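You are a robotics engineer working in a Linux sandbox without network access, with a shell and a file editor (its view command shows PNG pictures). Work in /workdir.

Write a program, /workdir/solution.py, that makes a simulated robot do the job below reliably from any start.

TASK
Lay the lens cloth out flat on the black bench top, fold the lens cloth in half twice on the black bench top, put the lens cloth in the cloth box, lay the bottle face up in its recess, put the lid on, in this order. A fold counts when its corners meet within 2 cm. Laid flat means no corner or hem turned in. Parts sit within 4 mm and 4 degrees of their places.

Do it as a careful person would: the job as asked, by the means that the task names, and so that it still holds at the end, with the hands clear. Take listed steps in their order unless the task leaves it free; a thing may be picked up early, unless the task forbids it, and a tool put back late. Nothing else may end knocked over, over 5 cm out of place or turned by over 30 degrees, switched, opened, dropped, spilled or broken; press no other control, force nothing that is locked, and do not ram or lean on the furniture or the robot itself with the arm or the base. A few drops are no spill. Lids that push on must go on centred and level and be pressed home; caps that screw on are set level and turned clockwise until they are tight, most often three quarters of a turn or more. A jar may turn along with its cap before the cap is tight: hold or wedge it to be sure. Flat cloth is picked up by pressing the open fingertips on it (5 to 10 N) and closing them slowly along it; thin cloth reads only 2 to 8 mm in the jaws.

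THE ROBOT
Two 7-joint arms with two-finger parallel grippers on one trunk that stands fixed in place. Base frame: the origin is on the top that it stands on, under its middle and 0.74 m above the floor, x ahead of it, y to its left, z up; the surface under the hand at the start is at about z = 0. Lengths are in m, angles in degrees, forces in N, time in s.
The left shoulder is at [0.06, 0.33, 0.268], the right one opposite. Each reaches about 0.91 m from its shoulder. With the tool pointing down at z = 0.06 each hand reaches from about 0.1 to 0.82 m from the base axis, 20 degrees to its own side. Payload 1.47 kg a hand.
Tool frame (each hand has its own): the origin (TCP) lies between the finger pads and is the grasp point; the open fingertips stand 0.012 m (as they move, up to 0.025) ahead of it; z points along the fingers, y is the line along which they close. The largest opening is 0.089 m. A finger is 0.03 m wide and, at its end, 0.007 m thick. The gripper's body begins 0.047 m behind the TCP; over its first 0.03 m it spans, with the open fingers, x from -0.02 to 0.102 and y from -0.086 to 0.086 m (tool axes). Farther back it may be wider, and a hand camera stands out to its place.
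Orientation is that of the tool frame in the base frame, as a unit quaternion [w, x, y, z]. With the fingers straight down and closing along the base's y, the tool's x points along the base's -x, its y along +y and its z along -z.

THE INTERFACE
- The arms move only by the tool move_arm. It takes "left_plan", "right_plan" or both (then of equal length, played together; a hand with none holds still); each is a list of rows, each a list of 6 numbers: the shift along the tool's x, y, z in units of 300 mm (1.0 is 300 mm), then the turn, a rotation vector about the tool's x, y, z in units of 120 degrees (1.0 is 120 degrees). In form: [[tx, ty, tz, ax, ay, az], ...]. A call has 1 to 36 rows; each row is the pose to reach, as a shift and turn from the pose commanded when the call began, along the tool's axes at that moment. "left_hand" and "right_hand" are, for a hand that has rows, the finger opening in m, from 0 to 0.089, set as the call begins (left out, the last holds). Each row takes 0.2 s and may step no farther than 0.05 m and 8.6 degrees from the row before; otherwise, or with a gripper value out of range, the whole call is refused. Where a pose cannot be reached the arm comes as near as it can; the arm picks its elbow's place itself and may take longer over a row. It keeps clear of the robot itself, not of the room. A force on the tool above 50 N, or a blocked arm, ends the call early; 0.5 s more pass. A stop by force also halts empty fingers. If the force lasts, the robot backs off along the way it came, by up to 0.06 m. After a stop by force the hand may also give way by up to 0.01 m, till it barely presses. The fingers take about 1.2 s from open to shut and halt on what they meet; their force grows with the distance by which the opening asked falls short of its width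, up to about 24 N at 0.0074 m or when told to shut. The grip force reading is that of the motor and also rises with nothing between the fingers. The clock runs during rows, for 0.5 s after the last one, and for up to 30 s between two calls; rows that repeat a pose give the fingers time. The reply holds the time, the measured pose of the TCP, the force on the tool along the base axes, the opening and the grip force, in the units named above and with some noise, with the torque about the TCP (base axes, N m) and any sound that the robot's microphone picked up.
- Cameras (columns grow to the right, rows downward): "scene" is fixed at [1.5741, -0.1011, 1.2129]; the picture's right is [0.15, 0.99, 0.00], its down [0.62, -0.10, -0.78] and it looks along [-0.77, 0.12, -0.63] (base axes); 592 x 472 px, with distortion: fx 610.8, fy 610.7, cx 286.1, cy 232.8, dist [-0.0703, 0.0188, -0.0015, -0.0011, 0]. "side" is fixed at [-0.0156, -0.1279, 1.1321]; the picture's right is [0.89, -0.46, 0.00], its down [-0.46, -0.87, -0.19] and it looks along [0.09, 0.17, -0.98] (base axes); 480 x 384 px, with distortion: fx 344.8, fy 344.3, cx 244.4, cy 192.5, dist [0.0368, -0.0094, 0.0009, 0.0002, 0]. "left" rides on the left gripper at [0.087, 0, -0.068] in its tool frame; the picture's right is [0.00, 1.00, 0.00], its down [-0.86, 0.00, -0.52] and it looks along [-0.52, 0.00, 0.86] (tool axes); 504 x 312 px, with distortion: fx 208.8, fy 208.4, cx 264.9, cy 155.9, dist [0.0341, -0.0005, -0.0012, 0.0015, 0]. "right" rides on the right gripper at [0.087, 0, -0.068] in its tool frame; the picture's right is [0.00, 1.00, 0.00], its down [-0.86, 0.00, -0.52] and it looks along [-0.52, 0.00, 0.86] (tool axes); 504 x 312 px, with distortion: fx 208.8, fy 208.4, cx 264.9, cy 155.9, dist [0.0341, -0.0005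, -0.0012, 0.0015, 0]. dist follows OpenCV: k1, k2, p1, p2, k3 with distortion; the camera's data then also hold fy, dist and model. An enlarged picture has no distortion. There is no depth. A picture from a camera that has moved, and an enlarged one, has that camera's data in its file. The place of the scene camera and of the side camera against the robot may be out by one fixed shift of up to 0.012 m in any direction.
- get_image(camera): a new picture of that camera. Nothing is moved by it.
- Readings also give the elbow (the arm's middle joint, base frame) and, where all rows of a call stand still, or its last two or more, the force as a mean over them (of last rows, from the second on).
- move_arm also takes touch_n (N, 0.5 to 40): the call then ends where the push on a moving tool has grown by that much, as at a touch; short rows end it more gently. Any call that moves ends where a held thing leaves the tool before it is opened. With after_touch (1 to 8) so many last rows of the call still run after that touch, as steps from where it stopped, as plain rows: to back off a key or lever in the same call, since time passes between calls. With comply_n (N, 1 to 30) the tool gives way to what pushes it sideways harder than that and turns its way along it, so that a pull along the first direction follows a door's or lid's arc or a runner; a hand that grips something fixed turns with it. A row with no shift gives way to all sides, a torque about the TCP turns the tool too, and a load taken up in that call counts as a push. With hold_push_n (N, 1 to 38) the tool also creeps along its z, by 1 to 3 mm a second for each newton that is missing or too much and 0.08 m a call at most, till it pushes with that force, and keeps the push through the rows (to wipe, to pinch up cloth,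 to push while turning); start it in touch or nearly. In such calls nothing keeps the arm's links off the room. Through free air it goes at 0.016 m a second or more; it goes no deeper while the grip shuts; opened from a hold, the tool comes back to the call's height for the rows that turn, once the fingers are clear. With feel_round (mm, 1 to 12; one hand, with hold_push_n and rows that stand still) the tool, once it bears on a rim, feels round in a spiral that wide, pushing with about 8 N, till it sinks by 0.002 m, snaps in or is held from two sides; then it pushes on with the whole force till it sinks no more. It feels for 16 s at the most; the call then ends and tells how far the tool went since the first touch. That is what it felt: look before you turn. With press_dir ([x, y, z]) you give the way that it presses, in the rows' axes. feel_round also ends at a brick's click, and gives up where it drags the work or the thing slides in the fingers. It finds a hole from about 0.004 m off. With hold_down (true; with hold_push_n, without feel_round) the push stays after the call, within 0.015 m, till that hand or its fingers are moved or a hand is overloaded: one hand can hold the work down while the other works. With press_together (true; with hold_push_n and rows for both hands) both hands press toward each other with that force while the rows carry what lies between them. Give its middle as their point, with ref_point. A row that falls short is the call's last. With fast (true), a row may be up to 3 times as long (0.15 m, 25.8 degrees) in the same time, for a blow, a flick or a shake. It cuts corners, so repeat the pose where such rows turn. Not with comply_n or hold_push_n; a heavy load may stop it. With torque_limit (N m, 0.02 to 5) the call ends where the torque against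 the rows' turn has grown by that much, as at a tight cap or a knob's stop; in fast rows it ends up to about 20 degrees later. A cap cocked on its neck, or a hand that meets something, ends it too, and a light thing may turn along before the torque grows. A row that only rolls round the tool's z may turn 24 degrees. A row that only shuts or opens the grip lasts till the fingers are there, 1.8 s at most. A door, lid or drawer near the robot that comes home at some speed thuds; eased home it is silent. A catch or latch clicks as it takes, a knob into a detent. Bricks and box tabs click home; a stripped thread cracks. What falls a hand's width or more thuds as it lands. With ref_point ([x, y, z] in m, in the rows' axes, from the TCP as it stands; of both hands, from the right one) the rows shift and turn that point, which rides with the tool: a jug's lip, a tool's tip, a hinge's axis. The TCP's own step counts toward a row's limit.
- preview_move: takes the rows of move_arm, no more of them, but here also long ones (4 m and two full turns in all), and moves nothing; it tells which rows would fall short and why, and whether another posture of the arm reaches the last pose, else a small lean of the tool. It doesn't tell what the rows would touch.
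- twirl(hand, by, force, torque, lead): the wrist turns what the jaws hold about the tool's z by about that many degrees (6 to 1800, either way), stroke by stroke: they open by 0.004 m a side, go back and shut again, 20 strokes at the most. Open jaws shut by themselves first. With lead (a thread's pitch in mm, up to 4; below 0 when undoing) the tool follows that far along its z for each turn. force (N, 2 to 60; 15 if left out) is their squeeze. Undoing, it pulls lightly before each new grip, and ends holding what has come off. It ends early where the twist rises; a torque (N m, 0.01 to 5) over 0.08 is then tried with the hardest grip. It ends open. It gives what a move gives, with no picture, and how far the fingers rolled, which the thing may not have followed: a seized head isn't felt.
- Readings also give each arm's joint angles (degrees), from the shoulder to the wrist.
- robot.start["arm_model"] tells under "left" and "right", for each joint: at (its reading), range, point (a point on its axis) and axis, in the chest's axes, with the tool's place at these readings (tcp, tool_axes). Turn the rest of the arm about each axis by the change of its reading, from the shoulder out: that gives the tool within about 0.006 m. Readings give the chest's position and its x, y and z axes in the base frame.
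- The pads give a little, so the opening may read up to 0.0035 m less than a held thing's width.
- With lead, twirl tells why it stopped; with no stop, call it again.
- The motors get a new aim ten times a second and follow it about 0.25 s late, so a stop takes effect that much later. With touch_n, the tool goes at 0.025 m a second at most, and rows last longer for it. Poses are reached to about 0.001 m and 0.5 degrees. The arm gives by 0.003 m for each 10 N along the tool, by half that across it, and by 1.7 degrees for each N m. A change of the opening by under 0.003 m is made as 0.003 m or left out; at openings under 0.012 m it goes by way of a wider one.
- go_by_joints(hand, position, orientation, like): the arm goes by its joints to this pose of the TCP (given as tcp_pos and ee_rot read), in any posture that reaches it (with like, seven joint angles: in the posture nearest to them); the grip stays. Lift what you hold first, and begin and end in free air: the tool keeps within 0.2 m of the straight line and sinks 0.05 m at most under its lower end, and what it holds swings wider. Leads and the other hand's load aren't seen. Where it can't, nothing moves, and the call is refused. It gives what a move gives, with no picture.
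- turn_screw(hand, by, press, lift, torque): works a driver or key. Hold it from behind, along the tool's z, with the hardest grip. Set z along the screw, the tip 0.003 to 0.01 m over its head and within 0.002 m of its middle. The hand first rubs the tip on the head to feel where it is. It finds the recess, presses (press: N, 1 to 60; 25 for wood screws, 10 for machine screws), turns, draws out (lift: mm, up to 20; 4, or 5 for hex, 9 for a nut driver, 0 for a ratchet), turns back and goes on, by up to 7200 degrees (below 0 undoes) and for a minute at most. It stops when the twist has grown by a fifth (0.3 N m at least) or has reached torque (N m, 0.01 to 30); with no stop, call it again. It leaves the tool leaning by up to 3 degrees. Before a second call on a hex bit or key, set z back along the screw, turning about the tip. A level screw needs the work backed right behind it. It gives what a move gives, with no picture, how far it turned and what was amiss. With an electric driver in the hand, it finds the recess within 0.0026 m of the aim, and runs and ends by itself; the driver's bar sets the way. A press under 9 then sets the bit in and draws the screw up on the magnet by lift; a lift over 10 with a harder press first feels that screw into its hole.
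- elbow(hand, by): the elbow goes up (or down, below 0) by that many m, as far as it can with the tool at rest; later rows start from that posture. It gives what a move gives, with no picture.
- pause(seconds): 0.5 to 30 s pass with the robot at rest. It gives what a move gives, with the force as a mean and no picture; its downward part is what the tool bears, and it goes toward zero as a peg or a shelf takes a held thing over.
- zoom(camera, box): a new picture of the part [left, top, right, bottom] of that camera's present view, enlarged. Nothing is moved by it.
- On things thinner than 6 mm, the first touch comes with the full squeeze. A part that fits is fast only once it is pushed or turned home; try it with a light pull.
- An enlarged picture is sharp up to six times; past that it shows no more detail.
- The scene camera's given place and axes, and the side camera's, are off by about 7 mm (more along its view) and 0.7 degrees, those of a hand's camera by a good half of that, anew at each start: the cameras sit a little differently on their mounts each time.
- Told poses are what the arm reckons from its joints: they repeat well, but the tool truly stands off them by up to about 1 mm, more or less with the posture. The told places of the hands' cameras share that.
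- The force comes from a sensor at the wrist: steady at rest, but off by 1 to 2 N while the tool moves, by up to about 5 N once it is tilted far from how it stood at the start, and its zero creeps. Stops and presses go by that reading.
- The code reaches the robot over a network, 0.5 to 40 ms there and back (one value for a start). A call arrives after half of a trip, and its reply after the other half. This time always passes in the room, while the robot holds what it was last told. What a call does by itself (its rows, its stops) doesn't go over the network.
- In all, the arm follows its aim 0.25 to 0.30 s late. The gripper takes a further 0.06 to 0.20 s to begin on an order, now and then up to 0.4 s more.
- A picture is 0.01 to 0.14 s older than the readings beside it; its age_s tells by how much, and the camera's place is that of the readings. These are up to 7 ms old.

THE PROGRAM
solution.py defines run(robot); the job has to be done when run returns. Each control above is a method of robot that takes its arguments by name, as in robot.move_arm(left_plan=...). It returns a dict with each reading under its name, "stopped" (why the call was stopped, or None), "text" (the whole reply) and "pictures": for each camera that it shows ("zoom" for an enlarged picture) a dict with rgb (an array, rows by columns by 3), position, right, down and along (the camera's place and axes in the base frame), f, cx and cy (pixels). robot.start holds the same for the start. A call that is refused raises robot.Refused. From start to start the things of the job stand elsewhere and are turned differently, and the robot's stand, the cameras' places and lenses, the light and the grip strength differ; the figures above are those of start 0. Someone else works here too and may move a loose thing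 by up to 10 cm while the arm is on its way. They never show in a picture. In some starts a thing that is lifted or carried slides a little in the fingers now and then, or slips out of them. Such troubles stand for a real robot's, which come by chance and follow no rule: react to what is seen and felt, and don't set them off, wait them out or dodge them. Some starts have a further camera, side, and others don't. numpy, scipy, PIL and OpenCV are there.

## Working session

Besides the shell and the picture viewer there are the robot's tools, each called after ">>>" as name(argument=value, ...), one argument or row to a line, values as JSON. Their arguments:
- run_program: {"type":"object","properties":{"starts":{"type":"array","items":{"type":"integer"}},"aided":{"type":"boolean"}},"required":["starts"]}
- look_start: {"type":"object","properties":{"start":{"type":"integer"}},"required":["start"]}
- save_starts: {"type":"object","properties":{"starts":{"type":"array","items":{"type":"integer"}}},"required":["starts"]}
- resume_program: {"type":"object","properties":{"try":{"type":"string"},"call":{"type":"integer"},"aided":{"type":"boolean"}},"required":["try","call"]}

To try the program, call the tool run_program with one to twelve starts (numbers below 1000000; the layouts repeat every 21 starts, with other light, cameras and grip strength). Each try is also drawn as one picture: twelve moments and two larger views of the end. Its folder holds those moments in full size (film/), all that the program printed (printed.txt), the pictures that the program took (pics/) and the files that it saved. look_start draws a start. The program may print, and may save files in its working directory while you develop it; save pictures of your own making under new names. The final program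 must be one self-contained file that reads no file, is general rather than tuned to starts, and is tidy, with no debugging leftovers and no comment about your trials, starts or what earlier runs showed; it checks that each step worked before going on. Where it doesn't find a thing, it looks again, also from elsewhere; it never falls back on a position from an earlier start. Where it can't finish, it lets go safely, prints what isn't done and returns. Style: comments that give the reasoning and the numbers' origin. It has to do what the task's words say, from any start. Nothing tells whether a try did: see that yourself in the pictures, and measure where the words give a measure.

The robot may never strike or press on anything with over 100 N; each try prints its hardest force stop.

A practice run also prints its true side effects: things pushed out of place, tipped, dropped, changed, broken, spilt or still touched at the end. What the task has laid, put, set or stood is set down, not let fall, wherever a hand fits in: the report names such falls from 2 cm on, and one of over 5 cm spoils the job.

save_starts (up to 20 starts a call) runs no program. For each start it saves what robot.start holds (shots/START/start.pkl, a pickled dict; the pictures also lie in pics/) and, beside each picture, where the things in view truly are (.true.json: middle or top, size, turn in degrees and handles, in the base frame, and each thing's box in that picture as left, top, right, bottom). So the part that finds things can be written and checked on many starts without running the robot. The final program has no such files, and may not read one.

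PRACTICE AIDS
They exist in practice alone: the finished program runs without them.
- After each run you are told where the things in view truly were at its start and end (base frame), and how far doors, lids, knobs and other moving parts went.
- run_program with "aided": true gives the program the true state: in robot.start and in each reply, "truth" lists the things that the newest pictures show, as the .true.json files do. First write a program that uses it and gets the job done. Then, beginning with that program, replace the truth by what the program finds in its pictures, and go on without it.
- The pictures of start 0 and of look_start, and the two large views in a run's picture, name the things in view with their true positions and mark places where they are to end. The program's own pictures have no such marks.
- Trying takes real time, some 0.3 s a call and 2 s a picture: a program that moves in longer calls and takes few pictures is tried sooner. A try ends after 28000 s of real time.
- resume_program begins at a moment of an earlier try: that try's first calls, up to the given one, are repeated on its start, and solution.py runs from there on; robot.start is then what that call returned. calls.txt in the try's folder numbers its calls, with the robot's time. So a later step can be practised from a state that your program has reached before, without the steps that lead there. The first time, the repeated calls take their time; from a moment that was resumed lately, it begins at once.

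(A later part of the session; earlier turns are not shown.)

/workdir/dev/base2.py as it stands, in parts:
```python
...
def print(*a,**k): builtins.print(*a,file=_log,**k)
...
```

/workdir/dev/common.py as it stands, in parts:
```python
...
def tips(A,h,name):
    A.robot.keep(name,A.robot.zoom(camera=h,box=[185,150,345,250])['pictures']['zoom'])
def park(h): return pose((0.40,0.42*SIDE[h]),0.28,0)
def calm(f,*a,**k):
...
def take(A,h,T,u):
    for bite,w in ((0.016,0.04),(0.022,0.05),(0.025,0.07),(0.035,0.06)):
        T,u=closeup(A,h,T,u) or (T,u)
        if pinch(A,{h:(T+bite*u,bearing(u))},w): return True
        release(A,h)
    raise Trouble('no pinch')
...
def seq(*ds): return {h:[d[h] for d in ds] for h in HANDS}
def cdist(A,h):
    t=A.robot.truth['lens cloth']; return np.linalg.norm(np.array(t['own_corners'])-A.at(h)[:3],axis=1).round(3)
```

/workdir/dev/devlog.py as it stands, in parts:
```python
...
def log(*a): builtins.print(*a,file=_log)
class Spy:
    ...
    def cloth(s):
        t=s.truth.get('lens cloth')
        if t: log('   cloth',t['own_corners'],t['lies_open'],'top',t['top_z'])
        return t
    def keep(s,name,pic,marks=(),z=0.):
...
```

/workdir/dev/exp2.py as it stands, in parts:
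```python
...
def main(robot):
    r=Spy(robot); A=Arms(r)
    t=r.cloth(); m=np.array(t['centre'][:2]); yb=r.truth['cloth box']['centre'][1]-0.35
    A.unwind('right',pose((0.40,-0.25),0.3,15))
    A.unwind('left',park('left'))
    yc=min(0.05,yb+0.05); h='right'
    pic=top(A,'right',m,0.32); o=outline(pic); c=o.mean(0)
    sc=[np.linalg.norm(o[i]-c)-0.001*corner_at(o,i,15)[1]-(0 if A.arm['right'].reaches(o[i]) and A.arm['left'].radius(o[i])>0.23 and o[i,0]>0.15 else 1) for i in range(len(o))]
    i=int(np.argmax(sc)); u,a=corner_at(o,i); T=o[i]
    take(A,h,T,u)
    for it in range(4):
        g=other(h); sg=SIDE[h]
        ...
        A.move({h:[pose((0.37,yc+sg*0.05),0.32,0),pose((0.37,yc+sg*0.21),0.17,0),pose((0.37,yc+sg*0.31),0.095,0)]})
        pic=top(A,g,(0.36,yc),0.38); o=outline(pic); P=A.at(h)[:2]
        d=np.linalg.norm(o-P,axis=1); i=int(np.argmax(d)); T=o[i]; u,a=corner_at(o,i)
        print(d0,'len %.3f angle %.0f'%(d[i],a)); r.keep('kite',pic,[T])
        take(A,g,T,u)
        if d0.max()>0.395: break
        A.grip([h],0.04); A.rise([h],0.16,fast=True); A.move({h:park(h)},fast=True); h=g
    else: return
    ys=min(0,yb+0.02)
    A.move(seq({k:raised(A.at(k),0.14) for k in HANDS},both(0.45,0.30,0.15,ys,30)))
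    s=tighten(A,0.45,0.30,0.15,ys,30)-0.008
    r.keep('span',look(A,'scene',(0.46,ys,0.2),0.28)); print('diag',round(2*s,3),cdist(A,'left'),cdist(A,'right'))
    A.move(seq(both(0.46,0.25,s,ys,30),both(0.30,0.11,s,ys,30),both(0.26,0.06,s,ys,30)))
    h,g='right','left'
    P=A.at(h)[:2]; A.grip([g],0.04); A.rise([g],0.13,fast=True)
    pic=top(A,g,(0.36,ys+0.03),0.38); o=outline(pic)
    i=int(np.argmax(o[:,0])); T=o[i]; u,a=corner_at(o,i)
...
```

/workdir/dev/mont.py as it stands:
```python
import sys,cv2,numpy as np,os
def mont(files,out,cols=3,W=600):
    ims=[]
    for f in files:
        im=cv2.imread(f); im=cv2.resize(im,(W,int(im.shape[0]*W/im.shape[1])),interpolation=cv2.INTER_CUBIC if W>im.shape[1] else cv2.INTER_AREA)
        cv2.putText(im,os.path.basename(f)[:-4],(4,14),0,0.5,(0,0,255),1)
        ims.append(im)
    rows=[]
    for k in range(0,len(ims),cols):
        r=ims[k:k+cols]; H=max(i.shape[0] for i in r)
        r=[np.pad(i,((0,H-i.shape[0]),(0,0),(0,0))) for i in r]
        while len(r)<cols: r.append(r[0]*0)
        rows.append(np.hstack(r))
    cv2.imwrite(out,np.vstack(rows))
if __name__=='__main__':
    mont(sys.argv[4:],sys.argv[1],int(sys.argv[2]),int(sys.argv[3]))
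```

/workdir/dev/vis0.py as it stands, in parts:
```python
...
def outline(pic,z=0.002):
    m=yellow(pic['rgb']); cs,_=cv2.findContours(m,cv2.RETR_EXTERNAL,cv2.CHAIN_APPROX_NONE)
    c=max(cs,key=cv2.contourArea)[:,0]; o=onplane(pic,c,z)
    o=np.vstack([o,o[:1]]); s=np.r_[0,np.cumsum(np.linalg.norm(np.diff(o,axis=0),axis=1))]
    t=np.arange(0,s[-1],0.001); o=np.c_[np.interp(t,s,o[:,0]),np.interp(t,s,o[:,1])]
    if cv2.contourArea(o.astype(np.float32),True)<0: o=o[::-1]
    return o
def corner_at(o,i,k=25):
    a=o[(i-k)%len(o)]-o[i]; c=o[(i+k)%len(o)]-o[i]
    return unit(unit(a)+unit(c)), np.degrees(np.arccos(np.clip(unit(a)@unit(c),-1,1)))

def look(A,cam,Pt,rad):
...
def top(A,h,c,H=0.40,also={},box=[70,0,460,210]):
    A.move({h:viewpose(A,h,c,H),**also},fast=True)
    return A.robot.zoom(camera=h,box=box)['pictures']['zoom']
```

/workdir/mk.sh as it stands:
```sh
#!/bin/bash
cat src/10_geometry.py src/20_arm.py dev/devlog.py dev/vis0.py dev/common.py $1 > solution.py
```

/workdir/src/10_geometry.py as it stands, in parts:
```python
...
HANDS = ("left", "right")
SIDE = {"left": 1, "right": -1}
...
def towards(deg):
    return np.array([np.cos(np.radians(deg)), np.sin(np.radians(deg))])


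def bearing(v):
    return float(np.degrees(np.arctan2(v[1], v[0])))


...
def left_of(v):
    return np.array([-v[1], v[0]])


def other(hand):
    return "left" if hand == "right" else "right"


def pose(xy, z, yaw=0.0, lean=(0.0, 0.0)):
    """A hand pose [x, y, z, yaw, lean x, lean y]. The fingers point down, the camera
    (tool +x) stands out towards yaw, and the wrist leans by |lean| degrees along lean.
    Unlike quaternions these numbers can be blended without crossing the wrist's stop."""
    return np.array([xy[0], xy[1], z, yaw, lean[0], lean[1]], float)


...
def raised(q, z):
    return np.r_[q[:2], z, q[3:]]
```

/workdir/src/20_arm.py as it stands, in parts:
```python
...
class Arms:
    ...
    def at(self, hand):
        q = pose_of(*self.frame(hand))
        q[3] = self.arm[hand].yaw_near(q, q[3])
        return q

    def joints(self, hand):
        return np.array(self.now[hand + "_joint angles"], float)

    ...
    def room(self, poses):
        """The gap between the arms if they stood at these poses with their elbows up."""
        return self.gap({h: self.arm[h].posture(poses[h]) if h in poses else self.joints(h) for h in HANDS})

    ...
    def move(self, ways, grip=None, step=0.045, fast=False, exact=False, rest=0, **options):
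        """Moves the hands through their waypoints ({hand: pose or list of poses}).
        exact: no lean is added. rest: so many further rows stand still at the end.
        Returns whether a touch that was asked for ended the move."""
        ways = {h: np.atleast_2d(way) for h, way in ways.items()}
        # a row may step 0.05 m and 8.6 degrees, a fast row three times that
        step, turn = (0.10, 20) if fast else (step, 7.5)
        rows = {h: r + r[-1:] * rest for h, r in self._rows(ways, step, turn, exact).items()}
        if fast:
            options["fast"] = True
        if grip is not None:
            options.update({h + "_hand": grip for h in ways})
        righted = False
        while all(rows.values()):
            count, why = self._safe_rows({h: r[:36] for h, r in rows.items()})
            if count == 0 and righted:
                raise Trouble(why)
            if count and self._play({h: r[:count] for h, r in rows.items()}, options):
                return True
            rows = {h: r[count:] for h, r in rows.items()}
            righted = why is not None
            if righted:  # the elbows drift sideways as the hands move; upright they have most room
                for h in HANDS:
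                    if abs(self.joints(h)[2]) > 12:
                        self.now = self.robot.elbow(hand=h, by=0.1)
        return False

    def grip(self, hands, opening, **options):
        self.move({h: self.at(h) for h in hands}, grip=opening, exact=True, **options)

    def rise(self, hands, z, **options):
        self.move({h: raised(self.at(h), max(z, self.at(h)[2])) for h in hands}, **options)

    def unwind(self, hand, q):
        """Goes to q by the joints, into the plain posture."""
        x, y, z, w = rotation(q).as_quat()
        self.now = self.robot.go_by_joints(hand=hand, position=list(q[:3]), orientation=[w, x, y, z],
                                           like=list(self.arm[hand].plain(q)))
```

View /workdir/tmp/m.png

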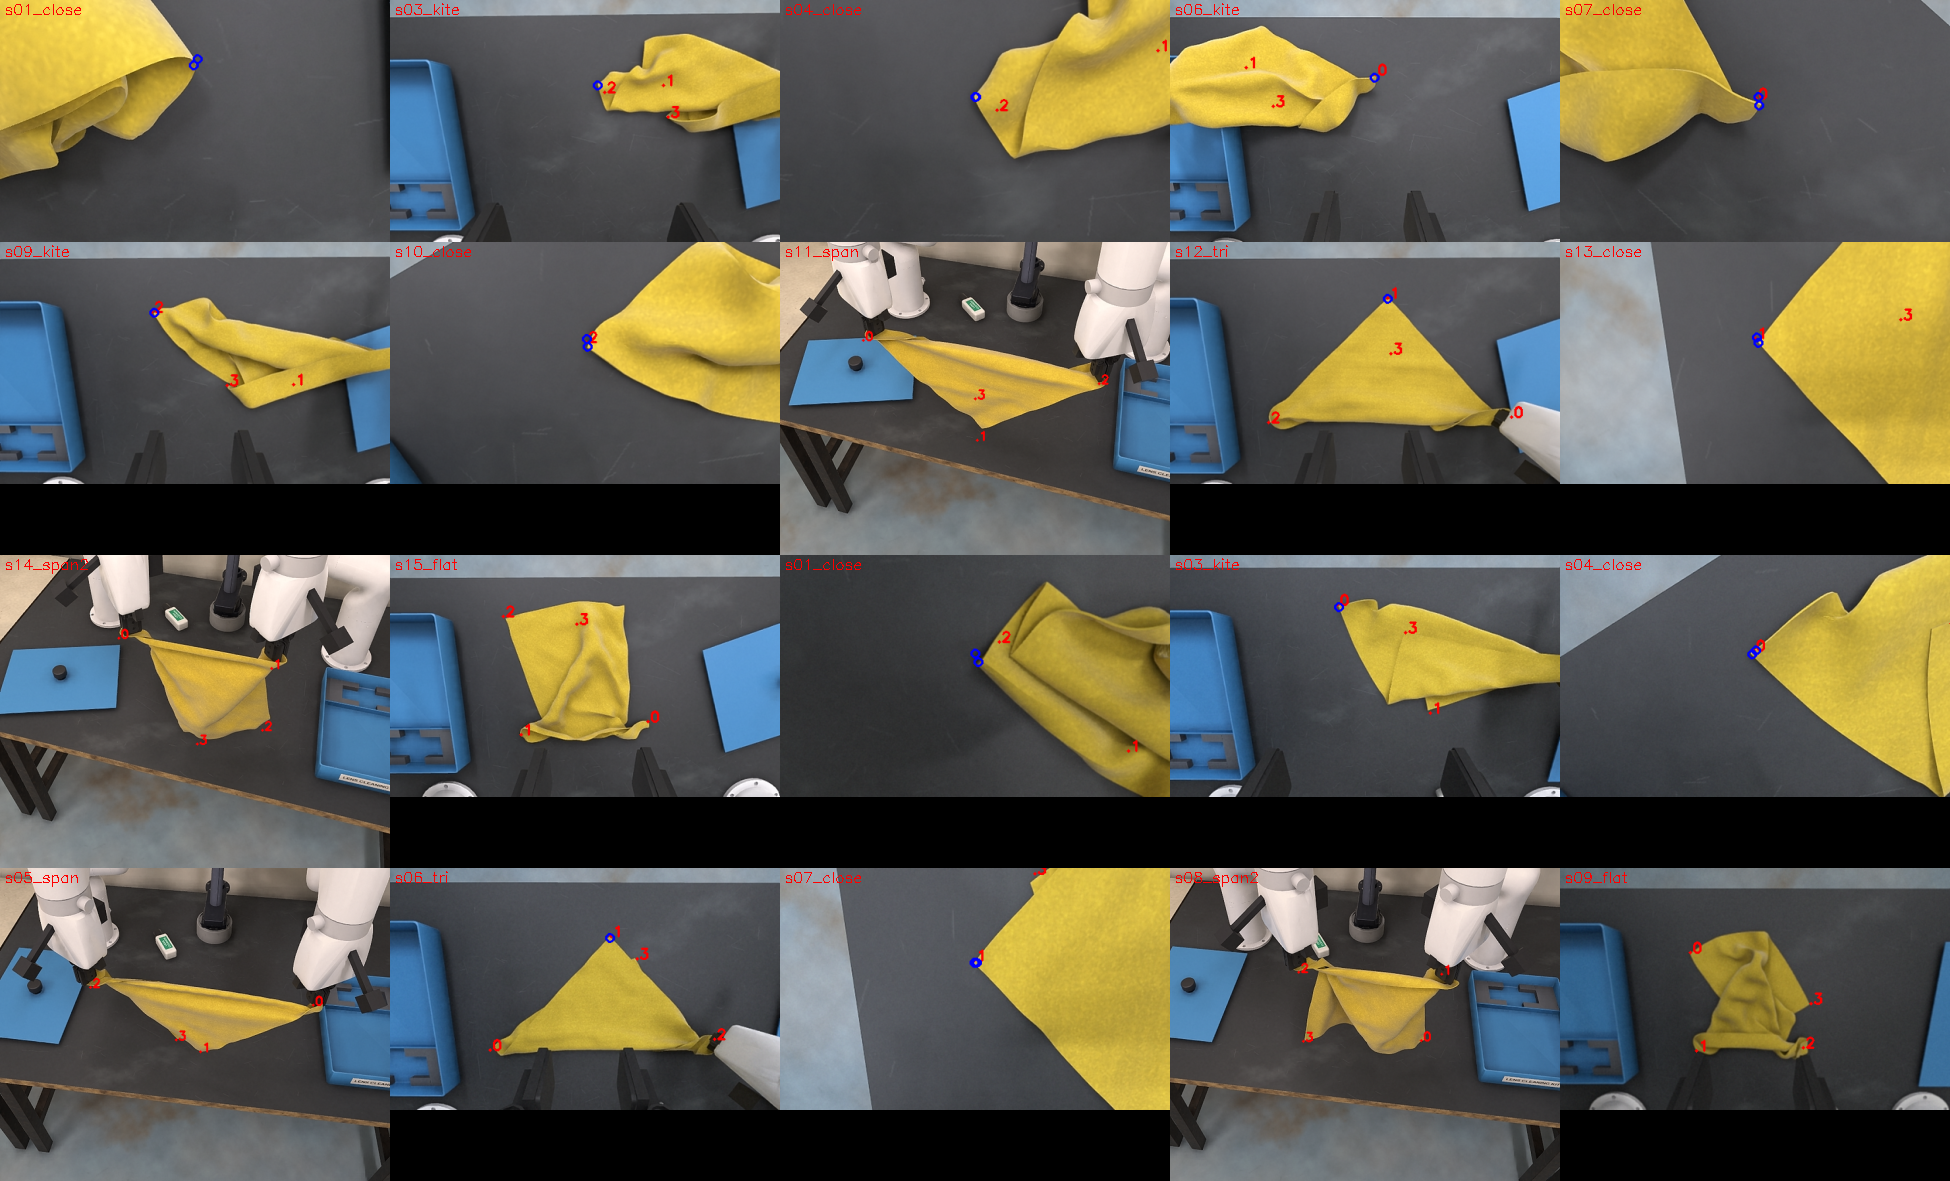

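```bash
cd /workdir && python3 - <<'EOF'
s=open('src/20_arm.py').read()
s=s.replace('''            if righted:  # the elbows drift sideways as the hands move; upright they have most room
                for h in HANDS:
                    if abs(self.joints(h)[2]) > 12:
                        self.now = self.robot.elbow(hand=h, by=0.1)
        return False
''','''            if righted:
                self._right_elbows()
        return False

    def _right_elbows(self):
        """The elbows drift sideways as the hands move; upright they have most room."""
        for h in HANDS:
            if abs(self.joints(h)[2]) > 8:
                if self.at(h)[2] > 0.09:  # by the joints the tool strays a little, so only in free air
                    self.unwind(h, self.at(h))
                else:
                    self.now = self.robot.elbow(hand=h, by=0.1)
''')
open('src/20_arm.py','w').write(s)
s=open('dev/common.py').read()
s=s.replace("def park(h): return pose((0.40,0.42*SIDE[h]),0.28,0)","def park(h): return pose((0.42,0.33*SIDE[h]),0.26,0)")
s+='''
def wipe(A,outs,w=0.03,z=0.029,d=0.05):
    hs=list(outs)
    A.grip(hs,w)
    A.move({h:[raised(A.at(h),z),raised(A.at(h),z)+np.r_[d*outs[h],0,0,0,0]] for h in hs},step=0.02)
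    A.rise(hs,0.12,fast=True)
'''
open('dev/common.py','w').write(s)
s=open('dev/exp2.py').read()
a=s.index("    ys=min(0,yb+0.02)")
s=s[:a]+'''    ys=min(0,yb+0.06); C=np.array([0.34,ys])
    e=towards(45 if ys>-0.03 else 135); n=-left_of(e)   # e: right hand to left hand, n: towards the apex
    def pair(ahead,z,s):
        return {k:pose(C+ahead*n+SIDE[k]*s*e,z,bearing(n)) for k in HANDS}
    A.move(seq({k:raised(A.at(k),0.14) for k in HANDS},pair(0.19,0.29,0.15)))
    s=0.15; out=[]
    for k in range(12):
        s+=0.01 if s<0.17 else 0.005
        A.move(pair(0.19,0.29,s),rest=2)
        f=(np.array(A.now['right_mean force'])-A.now['left_mean force'])[:2]@e/2; out.append((round(2*s,3),round(float(f),1)))
        if f-out[0][1]>0.4: break
    log('TIGHT',out); s-=0.005
    r.keep('span',look(A,'scene',(0.46,ys,0.2),0.28)); print('diag',round(2*s,3),cdist(A,'left'),cdist(A,'right'))
    A.move(seq(pair(0.19,0.25,s),pair(0.08,0.15,s),pair(0.02,0.07,s),pair(0,0.035,s)))
    A.grip(HANDS,0.05); A.rise(HANDS,0.13,fast=True)
    h='right' if n[1]<0 else 'left'; g=other(h)
    pic=top(A,h,C,0.40,{g:park(g)}); o=outline(pic)
    i=int(np.argmax(o@n)); T=o[i]; u,a=corner_at(o,i); r.keep('tri',pic,[T])
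    take(A,h,T,u)
    q=A.at(h); depth=(T-C)@n-(o@n).min()+C@n
    E=q[:2]-2*(depth-0.018)*n
    A.move({h:[pose(q[:2]+(E-q[:2])*(1-np.cos(t))/2,0.035+0.13*np.sin(t),q[3]) for t in np.linspace(0.4,np.pi,7)]})
    tips(A,h,'flip')
    wipe(A,{h:-n})
    pic=top(A,h,C,0.42); r.keep('flat',pic)
    print(r.cloth()['lies_open'])
'''
s=s.replace("A.unwind('right',pose((0.40,-0.25),0.3,15))","A.unwind('right',pose((0.40,-0.15),0.28,15))")
open('dev/exp2.py','w').write(s)
EOF
./mk.sh dev/exp2.py
```

```text
(no output)
```

>>> run_program(
  starts=[19,2,5,14,1,20],
  aided=true,
)

```text
start 19: the program ran to its end; ended at 33 s after 17 calls; force stops 0; side effects: lens cloth is still touched; picture: runs/018_start19/film.png
truly, at the start (base frame, m): lens cloth middle [0.311, 0.031, 0.017], its own corners [[0.355, -0.031, 0.001], [0.276, 0.034, 0.003], [0.219, 0.134, 0.001], [0.371, 0.099, 0.001]], 22% lying open; black bench top top [0.165, 0.03, 0.0], turned 90.0 degrees; cloth box top [0.343, 0.38, 0.004], turned 90.0 degrees; cleaner bottle middle [0.076, -0.133, 0.014], turned -148.0 degrees; box lid middle [0.282, -0.42, 0.019], turned 90.0 degrees; cloth box middle [0.305, 0.38, 0.025], turned 90.0 degrees
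truly, at the end (base frame, m): lens cloth middle [0.329, 0.188, 0.173], its own corners [[0.423, 0.163, 0.001], [0.278, 0.252, 0.103], [0.34, 0.217, 0.358], [0.37, 0.219, 0.099]], 14% lying open; black bench top top [0.165, 0.03, 0.0], turned 90.0 degrees; cloth box top [0.343, 0.38, 0.004], turned 90.0 degrees; cleaner bottle middle [0.076, -0.133, 0.014], turned -148.0 degrees; box lid middle [0.282, -0.42, 0.019], turned 90.0 degrees; cloth box middle [0.305, 0.38, 0.025], turned 90.0 degrees
EXC Trouble('the arms would meet')

start 2: the program ran to its end; ended at 27 s after 15 calls; force stops 0; side effects: lens cloth is still touched; picture: runs/018_start2/film.png
truly, at the start (base frame, m): lens cloth middle [0.244, 0.02, 0.02], its own corners [[0.269, -0.047, 0.001], [0.246, 0.034, 0.001], [0.214, 0.162, 0.001], [0.307, 0.046, 0.001]], 20% lying open; black bench top top [0.165, 0.03, 0.0], turned 90.0 degrees; cloth box top [0.343, 0.38, 0.004], turned 90.0 degrees; cleaner bottle middle [0.023, -0.206, 0.014], turned -93.0 degrees; box lid middle [0.331, -0.409, 0.019], turned 87.0 degrees; cloth box middle [0.305, 0.38, 0.025], turned 90.0 degrees
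truly, at the end (base frame, m): lens cloth middle [0.366, 0.186, 0.239], its own corners [[0.38, 0.157, 0.324], [0.36, 0.158, 0.129], [0.353, 0.18, 0.052], [0.402, 0.225, 0.194]], 14% lying open; black bench top top [0.165, 0.03, 0.0], turned 90.0 degrees; cloth box top [0.343, 0.38, 0.004], turned 90.0 degrees; cleaner bottle middle [0.023, -0.206, 0.014], turned -93.0 degrees; box lid middle [0.331, -0.409, 0.019], turned 87.0 degrees; cloth box middle [0.305, 0.38, 0.025], turned 90.0 degrees
EXC Trouble('the arms would meet')

start 5: the program ran to its end; ended at 21 s after 15 calls; force stops 0; side effects: lens cloth is still touched; picture: runs/018_start5/film.png
truly, at the start (base frame, m): lens cloth middle [0.212, 0.088, 0.022], its own corners [[0.271, 0.034, 0.001], [0.192, 0.08, 0.001], [0.086, 0.146, 0.001], [0.159, 0.085, 0.005]], 20% lying open; black bench top top [0.165, 0.03, 0.0], turned 90.0 degrees; cloth box top [0.343, 0.38, 0.004], turned 90.0 degrees; cleaner bottle middle [0.127, -0.17, 0.014], turned -157.0 degrees; box lid middle [0.344, -0.381, 0.019], turned -168.0 degrees; cloth box middle [0.305, 0.38, 0.025], turned 90.0 degrees
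truly, at the end (base frame, m): lens cloth middle [0.37, 0.192, 0.265], its own corners [[0.345, 0.169, 0.308], [0.332, 0.163, 0.148], [0.37, 0.173, 0.081], [0.361, 0.246, 0.225]], 11% lying open; black bench top top [0.165, 0.03, 0.0], turned 90.0 degrees; cloth box top [0.343, 0.38, 0.004], turned 90.0 degrees; cleaner bottle middle [0.127, -0.17, 0.014], turned -157.0 degrees; box lid middle [0.344, -0.381, 0.019], turned -168.0 degrees; cloth box middle [0.305, 0.38, 0.025], turned 90.0 degrees
EXC Trouble('the arms would meet')

start 14: the program ran to its end; ended at 23 s after 15 calls; force stops 0; side effects: lens cloth is still touched; picture: runs/018_start14/film.png
truly, at the start (base frame, m): lens cloth middle [0.254, 0.035, 0.023], its own corners [[0.308, -0.017, 0.001], [0.246, 0.016, 0.001], [0.186, 0.137, 0.002], [0.216, 0.011, 0.029]], 19% lying open; black bench top top [0.165, 0.03, 0.0], turned 90.0 degrees; cloth box top [0.343, 0.38, 0.004], turned 90.0 degrees; cleaner bottle middle [0.072, -0.174, 0.014], turned -77.0 degrees; box lid middle [0.343, -0.341, 0.019], turned -178.0 degrees; cloth box middle [0.305, 0.38, 0.025], turned 90.0 degrees
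truly, at the end (base frame, m): lens cloth middle [0.388, 0.198, 0.266], its own corners [[0.377, 0.186, 0.366], [0.332, 0.203, 0.168], [0.444, 0.169, 0.08], [0.379, 0.207, 0.221]], 11% lying open; black bench top top [0.165, 0.03, 0.0], turned 90.0 degrees; cloth box top [0.343, 0.38, 0.004], turned 90.0 degrees; cleaner bottle middle [0.072, -0.174, 0.014], turned -77.0 degrees; box lid middle [0.343, -0.341, 0.019], turned -178.0 degrees; cloth box middle [0.305, 0.38, 0.025], turned 90.0 degrees
EXC Trouble('the arms would meet')

start 1: the program ran to its end; ended at 31 s after 17 calls; force stops 0; side effects: lens cloth is still touched; picture: runs/018_start1/film.png
truly, at the start (base frame, m): lens cloth middle [0.234, -0.017, 0.021], its own corners [[0.276, -0.08, 0.001], [0.208, -0.026, 0.001], [0.163, 0.104, 0.001], [0.221, -0.018, 0.063]], 18% lying open; black bench top top [0.165, 0.03, 0.0], turned 90.0 degrees; cloth box top [0.343, 0.38, 0.004], turned 90.0 degrees; cleaner bottle middle [0.036, -0.148, 0.014], turned -133.0 degrees; box lid middle [0.333, -0.354, 0.019], turned -161.0 degrees; cloth box middle [0.305, 0.38, 0.025], turned 90.0 degrees
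truly, at the end (base frame, m): lens cloth middle [0.391, 0.192, 0.256], its own corners [[0.395, 0.158, 0.325], [0.421, 0.146, 0.146], [0.386, 0.187, 0.07], [0.378, 0.241, 0.201]], 11% lying open; black bench top top [0.165, 0.03, 0.0], turned 90.0 degrees; cloth box top [0.343, 0.38, 0.004], turned 90.0 degrees; cleaner bottle middle [0.036, -0.148, 0.014], turned -133.0 degrees; box lid middle [0.333, -0.354, 0.019], turned -161.0 degrees; cloth box middle [0.305, 0.38, 0.025], turned 90.0 degrees
EXC Trouble('the arms would meet')

start 20: the program ran to its end; ended at 0 s after 1 calls; force stops 0; side effects: none; picture: runs/018_start20/film.png
truly, at the start (base frame, m): lens cloth middle [0.278, -0.141, 0.02], its own corners [[0.316, -0.208, 0.001], [0.248, -0.148, 0.001], [0.176, -0.042, 0.001], [0.246, -0.15, 0.035]], 19% lying open; black bench top top [0.165, -0.17, 0.0], turned 90.0 degrees; cloth box top [0.343, 0.18, 0.004], turned 90.0 degrees; cleaner bottle middle [0.051, -0.566, 0.014], turned 157.0 degrees; box lid middle [0.331, -0.604, 0.019], turned 110.0 degrees; cloth box middle [0.305, 0.18, 0.025], turned 90.0 degrees
truly, at the end (base frame, m): lens cloth middle [0.278, -0.141, 0.02], its own corners [[0.316, -0.208, 0.001], [0.248, -0.148, 0.001], [0.176, -0.042, 0.001], [0.246, -0.15, 0.035]], 19% lying open; black bench top top [0.165, -0.17, 0.0], turned 90.0 degrees; cloth box top [0.343, 0.18, 0.004], turned 90.0 degrees; cleaner bottle middle [0.051, -0.566, 0.014], turned 157.0 degrees; box lid middle [0.331, -0.604, 0.019], turned 110.0 degrees; cloth box middle [0.305, 0.18, 0.025], turned 90.0 degrees
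EXC Refused('it found no way there; nothing moved')
```

```bash
cd /workdir && sed -i 's/def park(h): return pose((0.42,0.33\*SIDE\[h\]),0.26,0)/def park(h): return pose((0.42,0.45*SIDE[h]),0.26,0)/' dev/common.py && sed -i "s/A.unwind('right',pose((0.40,-0.15),0.28,15))/A.unwind('right',pose((0.40,-0.28),0.28,15))/" dev/exp2.py && ./mk.sh dev/exp2.py
```

```text
(no output)
```

>>> run_program(
  starts=[19,2,5,14,1,20],
  aided=true,
)

```text
start 19: the program ran to its end; ended at 102 s after 58 calls; force stops 0; side effects: none; picture: runs/019_start19/film.png
truly, at the start (base frame, m): lens cloth middle [0.311, 0.031, 0.017], its own corners [[0.355, -0.031, 0.001], [0.276, 0.034, 0.003], [0.219, 0.134, 0.001], [0.371, 0.099, 0.001]], 22% lying open; black bench top top [0.165, 0.03, 0.0], turned 90.0 degrees; cloth box top [0.343, 0.38, 0.004], turned 90.0 degrees; cleaner bottle middle [0.076, -0.133, 0.014], turned -148.0 degrees; box lid middle [0.282, -0.42, 0.019], turned 90.0 degrees; cloth box middle [0.305, 0.38, 0.025], turned 90.0 degrees
truly, at the end (base frame, m): lens cloth middle [0.294, 0.018, 0.004], its own corners [[0.455, 0.158, 0.006], [0.149, 0.155, 0.015], [0.191, -0.06, 0.001], [0.38, -0.004, 0.001]], 77% lying open; black bench top top [0.165, 0.03, 0.0], turned 90.0 degrees; cloth box top [0.343, 0.38, 0.004], turned 90.0 degrees; cleaner bottle middle [0.076, -0.133, 0.014], turned -148.0 degrees; box lid middle [0.282, -0.42, 0.019], turned 90.0 degrees; cloth box middle [0.305, 0.38, 0.025], turned 90.0 degrees; yellow test lead middle [0.373, 0.786, 0.003]; yellow lead plug middle [0.253, 0.764, 0.006], turned 90.0 degrees
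[0.424 0.297 0.04  0.296] len 0.363 angle 93
diag 0.35 [0.026 0.292 0.35  0.218] [0.362 0.281 0.031 0.269]
EXC Trouble('the right hand fell short of its goal')

start 2: the program ran to its end; ended at 93 s after 60 calls; force stops 0; side effects: lens cloth is still touched; picture: runs/019_start2/film.png
truly, at the start (base frame, m): lens cloth middle [0.244, 0.02, 0.02], its own corners [[0.269, -0.047, 0.001], [0.246, 0.034, 0.001], [0.214, 0.162, 0.001], [0.307, 0.046, 0.001]], 20% lying open; black bench top top [0.165, 0.03, 0.0], turned 90.0 degrees; cloth box top [0.343, 0.38, 0.004], turned 90.0 degrees; cleaner bottle middle [0.023, -0.206, 0.014], turned -93.0 degrees; box lid middle [0.331, -0.409, 0.019], turned 87.0 degrees; cloth box middle [0.305, 0.38, 0.025], turned 90.0 degrees
truly, at the end (base frame, m): lens cloth middle [0.368, -0.092, 0.017], its own corners [[0.329, -0.268, 0.08], [0.35, -0.109, 0.009], [0.375, 0.124, 0.004], [0.317, -0.078, 0.02]], 42% lying open; black bench top top [0.165, 0.03, 0.0], turned 90.0 degrees; cloth box top [0.343, 0.38, 0.004], turned 90.0 degrees; cleaner bottle middle [0.023, -0.206, 0.014], turned -93.0 degrees; box lid middle [0.331, -0.409, 0.019], turned 87.0 degrees; cloth box middle [0.305, 0.38, 0.025], turned 90.0 degrees
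[0.093 0.286 0.353 0.225] len 0.283 angle 97
[0.364 0.175 0.04  0.289] len 0.295 angle 163
EXC Trouble('the left arm would meet the wall')

start 5: the program ran to its end; ended at 147 s after 91 calls; force stops 0; side effects: none; picture: runs/019_start5/film.png
truly, at the start (base frame, m): lens cloth middle [0.212, 0.088, 0.022], its own corners [[0.271, 0.034, 0.001], [0.192, 0.08, 0.001], [0.086, 0.146, 0.001], [0.159, 0.085, 0.005]], 20% lying open; black bench top top [0.165, 0.03, 0.0], turned 90.0 degrees; cloth box top [0.343, 0.38, 0.004], turned 90.0 degrees; cleaner bottle middle [0.127, -0.17, 0.014], turned -157.0 degrees; box lid middle [0.344, -0.381, 0.019], turned -168.0 degrees; cloth box middle [0.305, 0.38, 0.025], turned 90.0 degrees
truly, at the end (base frame, m): lens cloth middle [0.227, 0.069, 0.004], its own corners [[0.103, -0.112, 0.006], [0.132, 0.16, 0.003], [0.429, 0.129, 0.001], [0.18, 0.135, 0.013]], 51% lying open; black bench top top [0.165, 0.03, 0.0], turned 90.0 degrees; cloth box top [0.343, 0.38, 0.004], turned 90.0 degrees; cleaner bottle middle [0.127, -0.17, 0.014], turned -157.0 degrees; box lid middle [0.344, -0.381, 0.019], turned -168.0 degrees; cloth box middle [0.305, 0.38, 0.025], turned 90.0 degrees
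[0.1   0.264 0.33  0.193] len 0.290 angle 92
[0.439 0.303 0.016 0.305] len 0.397 angle 88
diag 0.36 [0.373 0.296 0.015 0.32 ] [0.02  0.248 0.37  0.292]
0.51

start 14: the program ran to its end; ended at 103 s after 59 calls; force stops 0; side effects: lens cloth is still touched; picture: runs/019_start14/film.png
truly, at the start (base frame, m): lens cloth middle [0.254, 0.035, 0.023], its own corners [[0.308, -0.017, 0.001], [0.246, 0.016, 0.001], [0.186, 0.137, 0.002], [0.216, 0.011, 0.029]], 19% lying open; black bench top top [0.165, 0.03, 0.0], turned 90.0 degrees; cloth box top [0.343, 0.38, 0.004], turned 90.0 degrees; cleaner bottle middle [0.072, -0.174, 0.014], turned -77.0 degrees; box lid middle [0.343, -0.341, 0.019], turned -178.0 degrees; cloth box middle [0.305, 0.38, 0.025], turned 90.0 degrees
truly, at the end (base frame, m): lens cloth middle [0.416, -0.057, 0.062], its own corners [[0.262, -0.187, 0.136], [0.458, -0.12, 0.001], [0.495, 0.116, 0.117], [0.38, -0.059, 0.039]], 26% lying open; black bench top top [0.165, 0.03, 0.0], turned 90.0 degrees; cloth box top [0.343, 0.38, 0.004], turned 90.0 degrees; cleaner bottle middle [0.072, -0.174, 0.014], turned -77.0 degrees; box lid middle [0.343, -0.341, 0.019], turned -178.0 degrees; cloth box middle [0.305, 0.38, 0.025], turned 90.0 degrees
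[0.062 0.259 0.36  0.209] len 0.273 angle 164
[0.411 0.329 0.059 0.247] len 0.380 angle 46
diag 0.37 [0.381 0.325 0.061 0.237] [0.014 0.313 0.39  0.212]
EXC Trouble('the right arm would meet the wall')

start 1: the program ran to its end; ended at 120 s after 77 calls; force stops 0; side effects: lens cloth is still touched; picture: runs/019_start1/film.png
truly, at the start (base frame, m): lens cloth middle [0.234, -0.017, 0.021], its own corners [[0.276, -0.08, 0.001], [0.208, -0.026, 0.001], [0.163, 0.104, 0.001], [0.221, -0.018, 0.063]], 18% lying open; black bench top top [0.165, 0.03, 0.0], turned 90.0 degrees; cloth box top [0.343, 0.38, 0.004], turned 90.0 degrees; cleaner bottle middle [0.036, -0.148, 0.014], turned -133.0 degrees; box lid middle [0.333, -0.354, 0.019], turned -161.0 degrees; cloth box middle [0.305, 0.38, 0.025], turned 90.0 degrees
truly, at the end (base frame, m): lens cloth middle [0.399, -0.078, 0.1], its own corners [[0.305, -0.202, 0.171], [0.423, -0.079, 0.001], [0.535, 0.041, 0.167], [0.387, -0.129, 0.001]], 26% lying open; black bench top top [0.165, 0.03, 0.0], turned 90.0 degrees; cloth box top [0.343, 0.38, 0.004], turned 90.0 degrees; cleaner bottle middle [0.036, -0.148, 0.014], turned -133.0 degrees; box lid middle [0.333, -0.354, 0.019], turned -161.0 degrees
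[0.115 0.295 0.367 0.234] len 0.294 angle 120
[0.426 0.269 0.01  0.295] len 0.353 angle 99
diag 0.33 [0.342 0.28  0.009 0.294] [0.011 0.276 0.34  0.215]
EXC Trouble('the right arm would meet the wall')

start 20: the program ran to its end; ended at 55 s after 38 calls; force stops 0; side effects: lens cloth is still touched; picture: runs/019_start20/film.png
truly, at the start (base frame, m): lens cloth middle [0.278, -0.141, 0.02], its own corners [[0.316, -0.208, 0.001], [0.248, -0.148, 0.001], [0.176, -0.042, 0.001], [0.246, -0.15, 0.035]], 19% lying open; black bench top top [0.165, -0.17, 0.0], turned 90.0 degrees; cloth box top [0.343, 0.18, 0.004], turned 90.0 degrees; cleaner bottle middle [0.051, -0.566, 0.014], turned 157.0 degrees; box lid middle [0.331, -0.604, 0.019], turned 110.0 degrees; cloth box middle [0.305, 0.18, 0.025], turned 90.0 degrees
truly, at the end (base frame, m): lens cloth middle [0.325, 0.058, 0.037], its own corners [[0.455, 0.099, 0.058], [0.368, 0.189, 0.079], [0.296, -0.01, 0.004], [0.303, -0.016, 0.001]], 27% lying open; black bench top top [0.165, -0.17, 0.0], turned 90.0 degrees; cloth box top [0.343, 0.18, 0.004], turned 90.0 degrees; cleaner bottle middle [0.051, -0.566, 0.014], turned 157.0 degrees; box lid middle [0.331, -0.604, 0.019], turned 110.0 degrees; cloth box middle [0.305, 0.18, 0.025], turned 90.0 degrees; yellow lead plug middle [0.253, 0.564, 0.006], turned 90.0 degrees
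[0.343 0.322 0.097 0.137] len 0.273 angle 127
[0.194 0.018 0.295 0.382] len 0.288 angle 100
EXC Trouble('the right arm would meet the wall')
```

```bash
cd /workdir && for s in 2 14 1 20 19; do echo == $s; grep -B7 Traceback runs/019_start$s/log.txt | cut -c1-150 | grep -v "cloth\|keep"; grep "in main" -A1 runs/019_start$s/log.txt | tail -1|cut -c1-150; done;  python3 dev/mont.py tmp/m.png 5 390 $(ls runs/019_start19/s*.png runs/019_start5/s*.png | grep -v hang)
```

```text
== 2
     right [ 0.37  -0.26   0.095  0.    -0.    -0.229] F [-0.6, 0.1, -0.6] w 0.0031 4.9 j [-22, -19, 36, 157, 18, 39, -1]
[#58 90s real 219] move_arm {'left_plan': 4, 'fast': True}
     left [ 0.333  0.13   0.283  0.345 -5.375 -6.098] F [-0.1, -0.4, 0.0] w 0.0403 0.0 j [7, -31, 27, 134, 6, 73, 30]
[#59 91s real 221] go_by_joints {}
     left [ 0.333  0.129  0.282  0.344 -5.37  -5.977] F [-0.1, -0.3, -0.1] w 0.0403 0.0 j [7, -32, 27, 134, 6, 73, 30]
[#60 93s real 224] go_by_joints {}
     right [ 0.371 -0.26   0.095  0.    -0.115  0.115] F [0.1, -0.1, -0.1] w 0.0031 4.3 j [9, -15, 3, 157, 1, 37, 11]
Traceback (most recent call last):
== 14
[#57 100s real 222] move_arm {'left_plan': 6, 'right_plan': 6}
     left [  0.528   0.075   0.15  -45.284  -0.3    -0.123] F [-0.8, -0.4, 0.1] w 0.0021 8.1 j [8, 17, 21, 109, -8, 54, -11]
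     right [  0.266  -0.188   0.149 -44.929  10.143   7.109] F [0.7, -0.2, 0.6] w 0.0023 8.1 j [-3, -34, 36, 154, 19, 68, 61]
[#58 102s real 225] go_by_joints {}
     left [  0.528   0.075   0.15  -45.178  -0.45   -0.185] F [-0.5, -0.5, -0.2] w 0.0021 7.6 j [28, 16, 0, 109, 0, 53, -16]
[#59 103s real 227] go_by_joints {}
     right [  0.266  -0.188   0.149 -44.929  10.268   6.809] F [0.2, -0.1, 0.3] w 0.0023 8.4 j [-16, -41, 48, 153, 27, 72, 53]
Traceback (most recent call last):
== 1
[#75 118s real 271] move_arm {'left_plan': 5, 'right_plan': 5}
     left [  0.534   0.042   0.175 -45.178  -0.238  -0.273] F [-0.1, -0.4, 0.0] w 0.0024 28.2 j [10, 20, 23, 101, -9, 60, -7]
     right [  0.299  -0.195   0.175 -45.054   7.685   4.759] F [-0.1, -0.1, 0.2] w 0.0032 9.3 j [-14, -36, 40, 149, 21, 70, 54]
[#76 119s real 274] go_by_joints {}
     left [  0.534   0.042   0.175 -45.028  -0.15   -0.062] F [-0.2, -0.4, 0.0] w 0.0024 27.5 j [31, 18, 0, 101, 0, 59, -13]
[#77 120s real 276] go_by_joints {}
     right [  0.299  -0.194   0.175 -45.16    7.749   4.6  ] F [0.2, 0.0, 0.1] w 0.0032 8.3 j [-20, -40, 45, 149, 26, 72, 50]
Traceback (most recent call last):
== 20
[#36 52s real 124] move_arm {'right_plan': 1, 'fast': True, 'right_hand': 0.05}
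     right [ 0.313 -0.105  0.244 -2.867 -4.983  2.417] F [0.1, 0.1, -0.2] w 0.0503 0.3 j [4, -34, 34, 140, 15, 66, 31]
[#37 54s real 128] go_by_joints {}
     left [ 0.368  0.189  0.095  0.    -0.115  0.229] F [-0.2, -0.2, -0.2] w 0.002 27.4 j [22, -11, 2, 154, 1, 37, 23]
[#38 55s real 130] go_by_joints {}
     right [ 0.313 -0.105  0.244 -2.867 -4.983  2.417] F [0.3, 0.1, -0.2] w 0.0503 0.1 j [7, -33, 32, 140, 13, 66, 33]
Traceback (most recent call last):
== 19
     right [ 0.163  0.138  0.036 40.857  0.147 -0.067] F [0.0, -0.5, 0.3] w 0.0297 0.0 j [57, 21, 20, 126, -12, 34, 45]
[#57 101s real 205] move_arm {'right_plan': 4}
     right [ 0.131  0.171  0.029 40.71   0.107  0.04 ] F [-0.1, -0.1, 0.0] w 0.0297 0.1 j [62, 26, 20, 119, -14, 36, 51]
   !! ['right hand out of reach, approached as far as the arm can: row 4 (row 4: the arm would meet the other arm; short by 0.003 m and 0.0 degrees)']
[#58 102s real 206] move_arm {'right_plan': 1, 'fast': True}
     right [ 0.131  0.171  0.053 40.857  0.107  0.04 ] F [0.1, -0.2, 0.3] w 0.0297 0.0 j [61, 23, 21, 119, -13, 39, 50]
   !! ['right hand out of reach, approached as far as the arm can: row 1 (row 1: the arm would meet the other arm; short by 0.067 m and 0.0 degrees)']
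Traceback (most recent call last):
```

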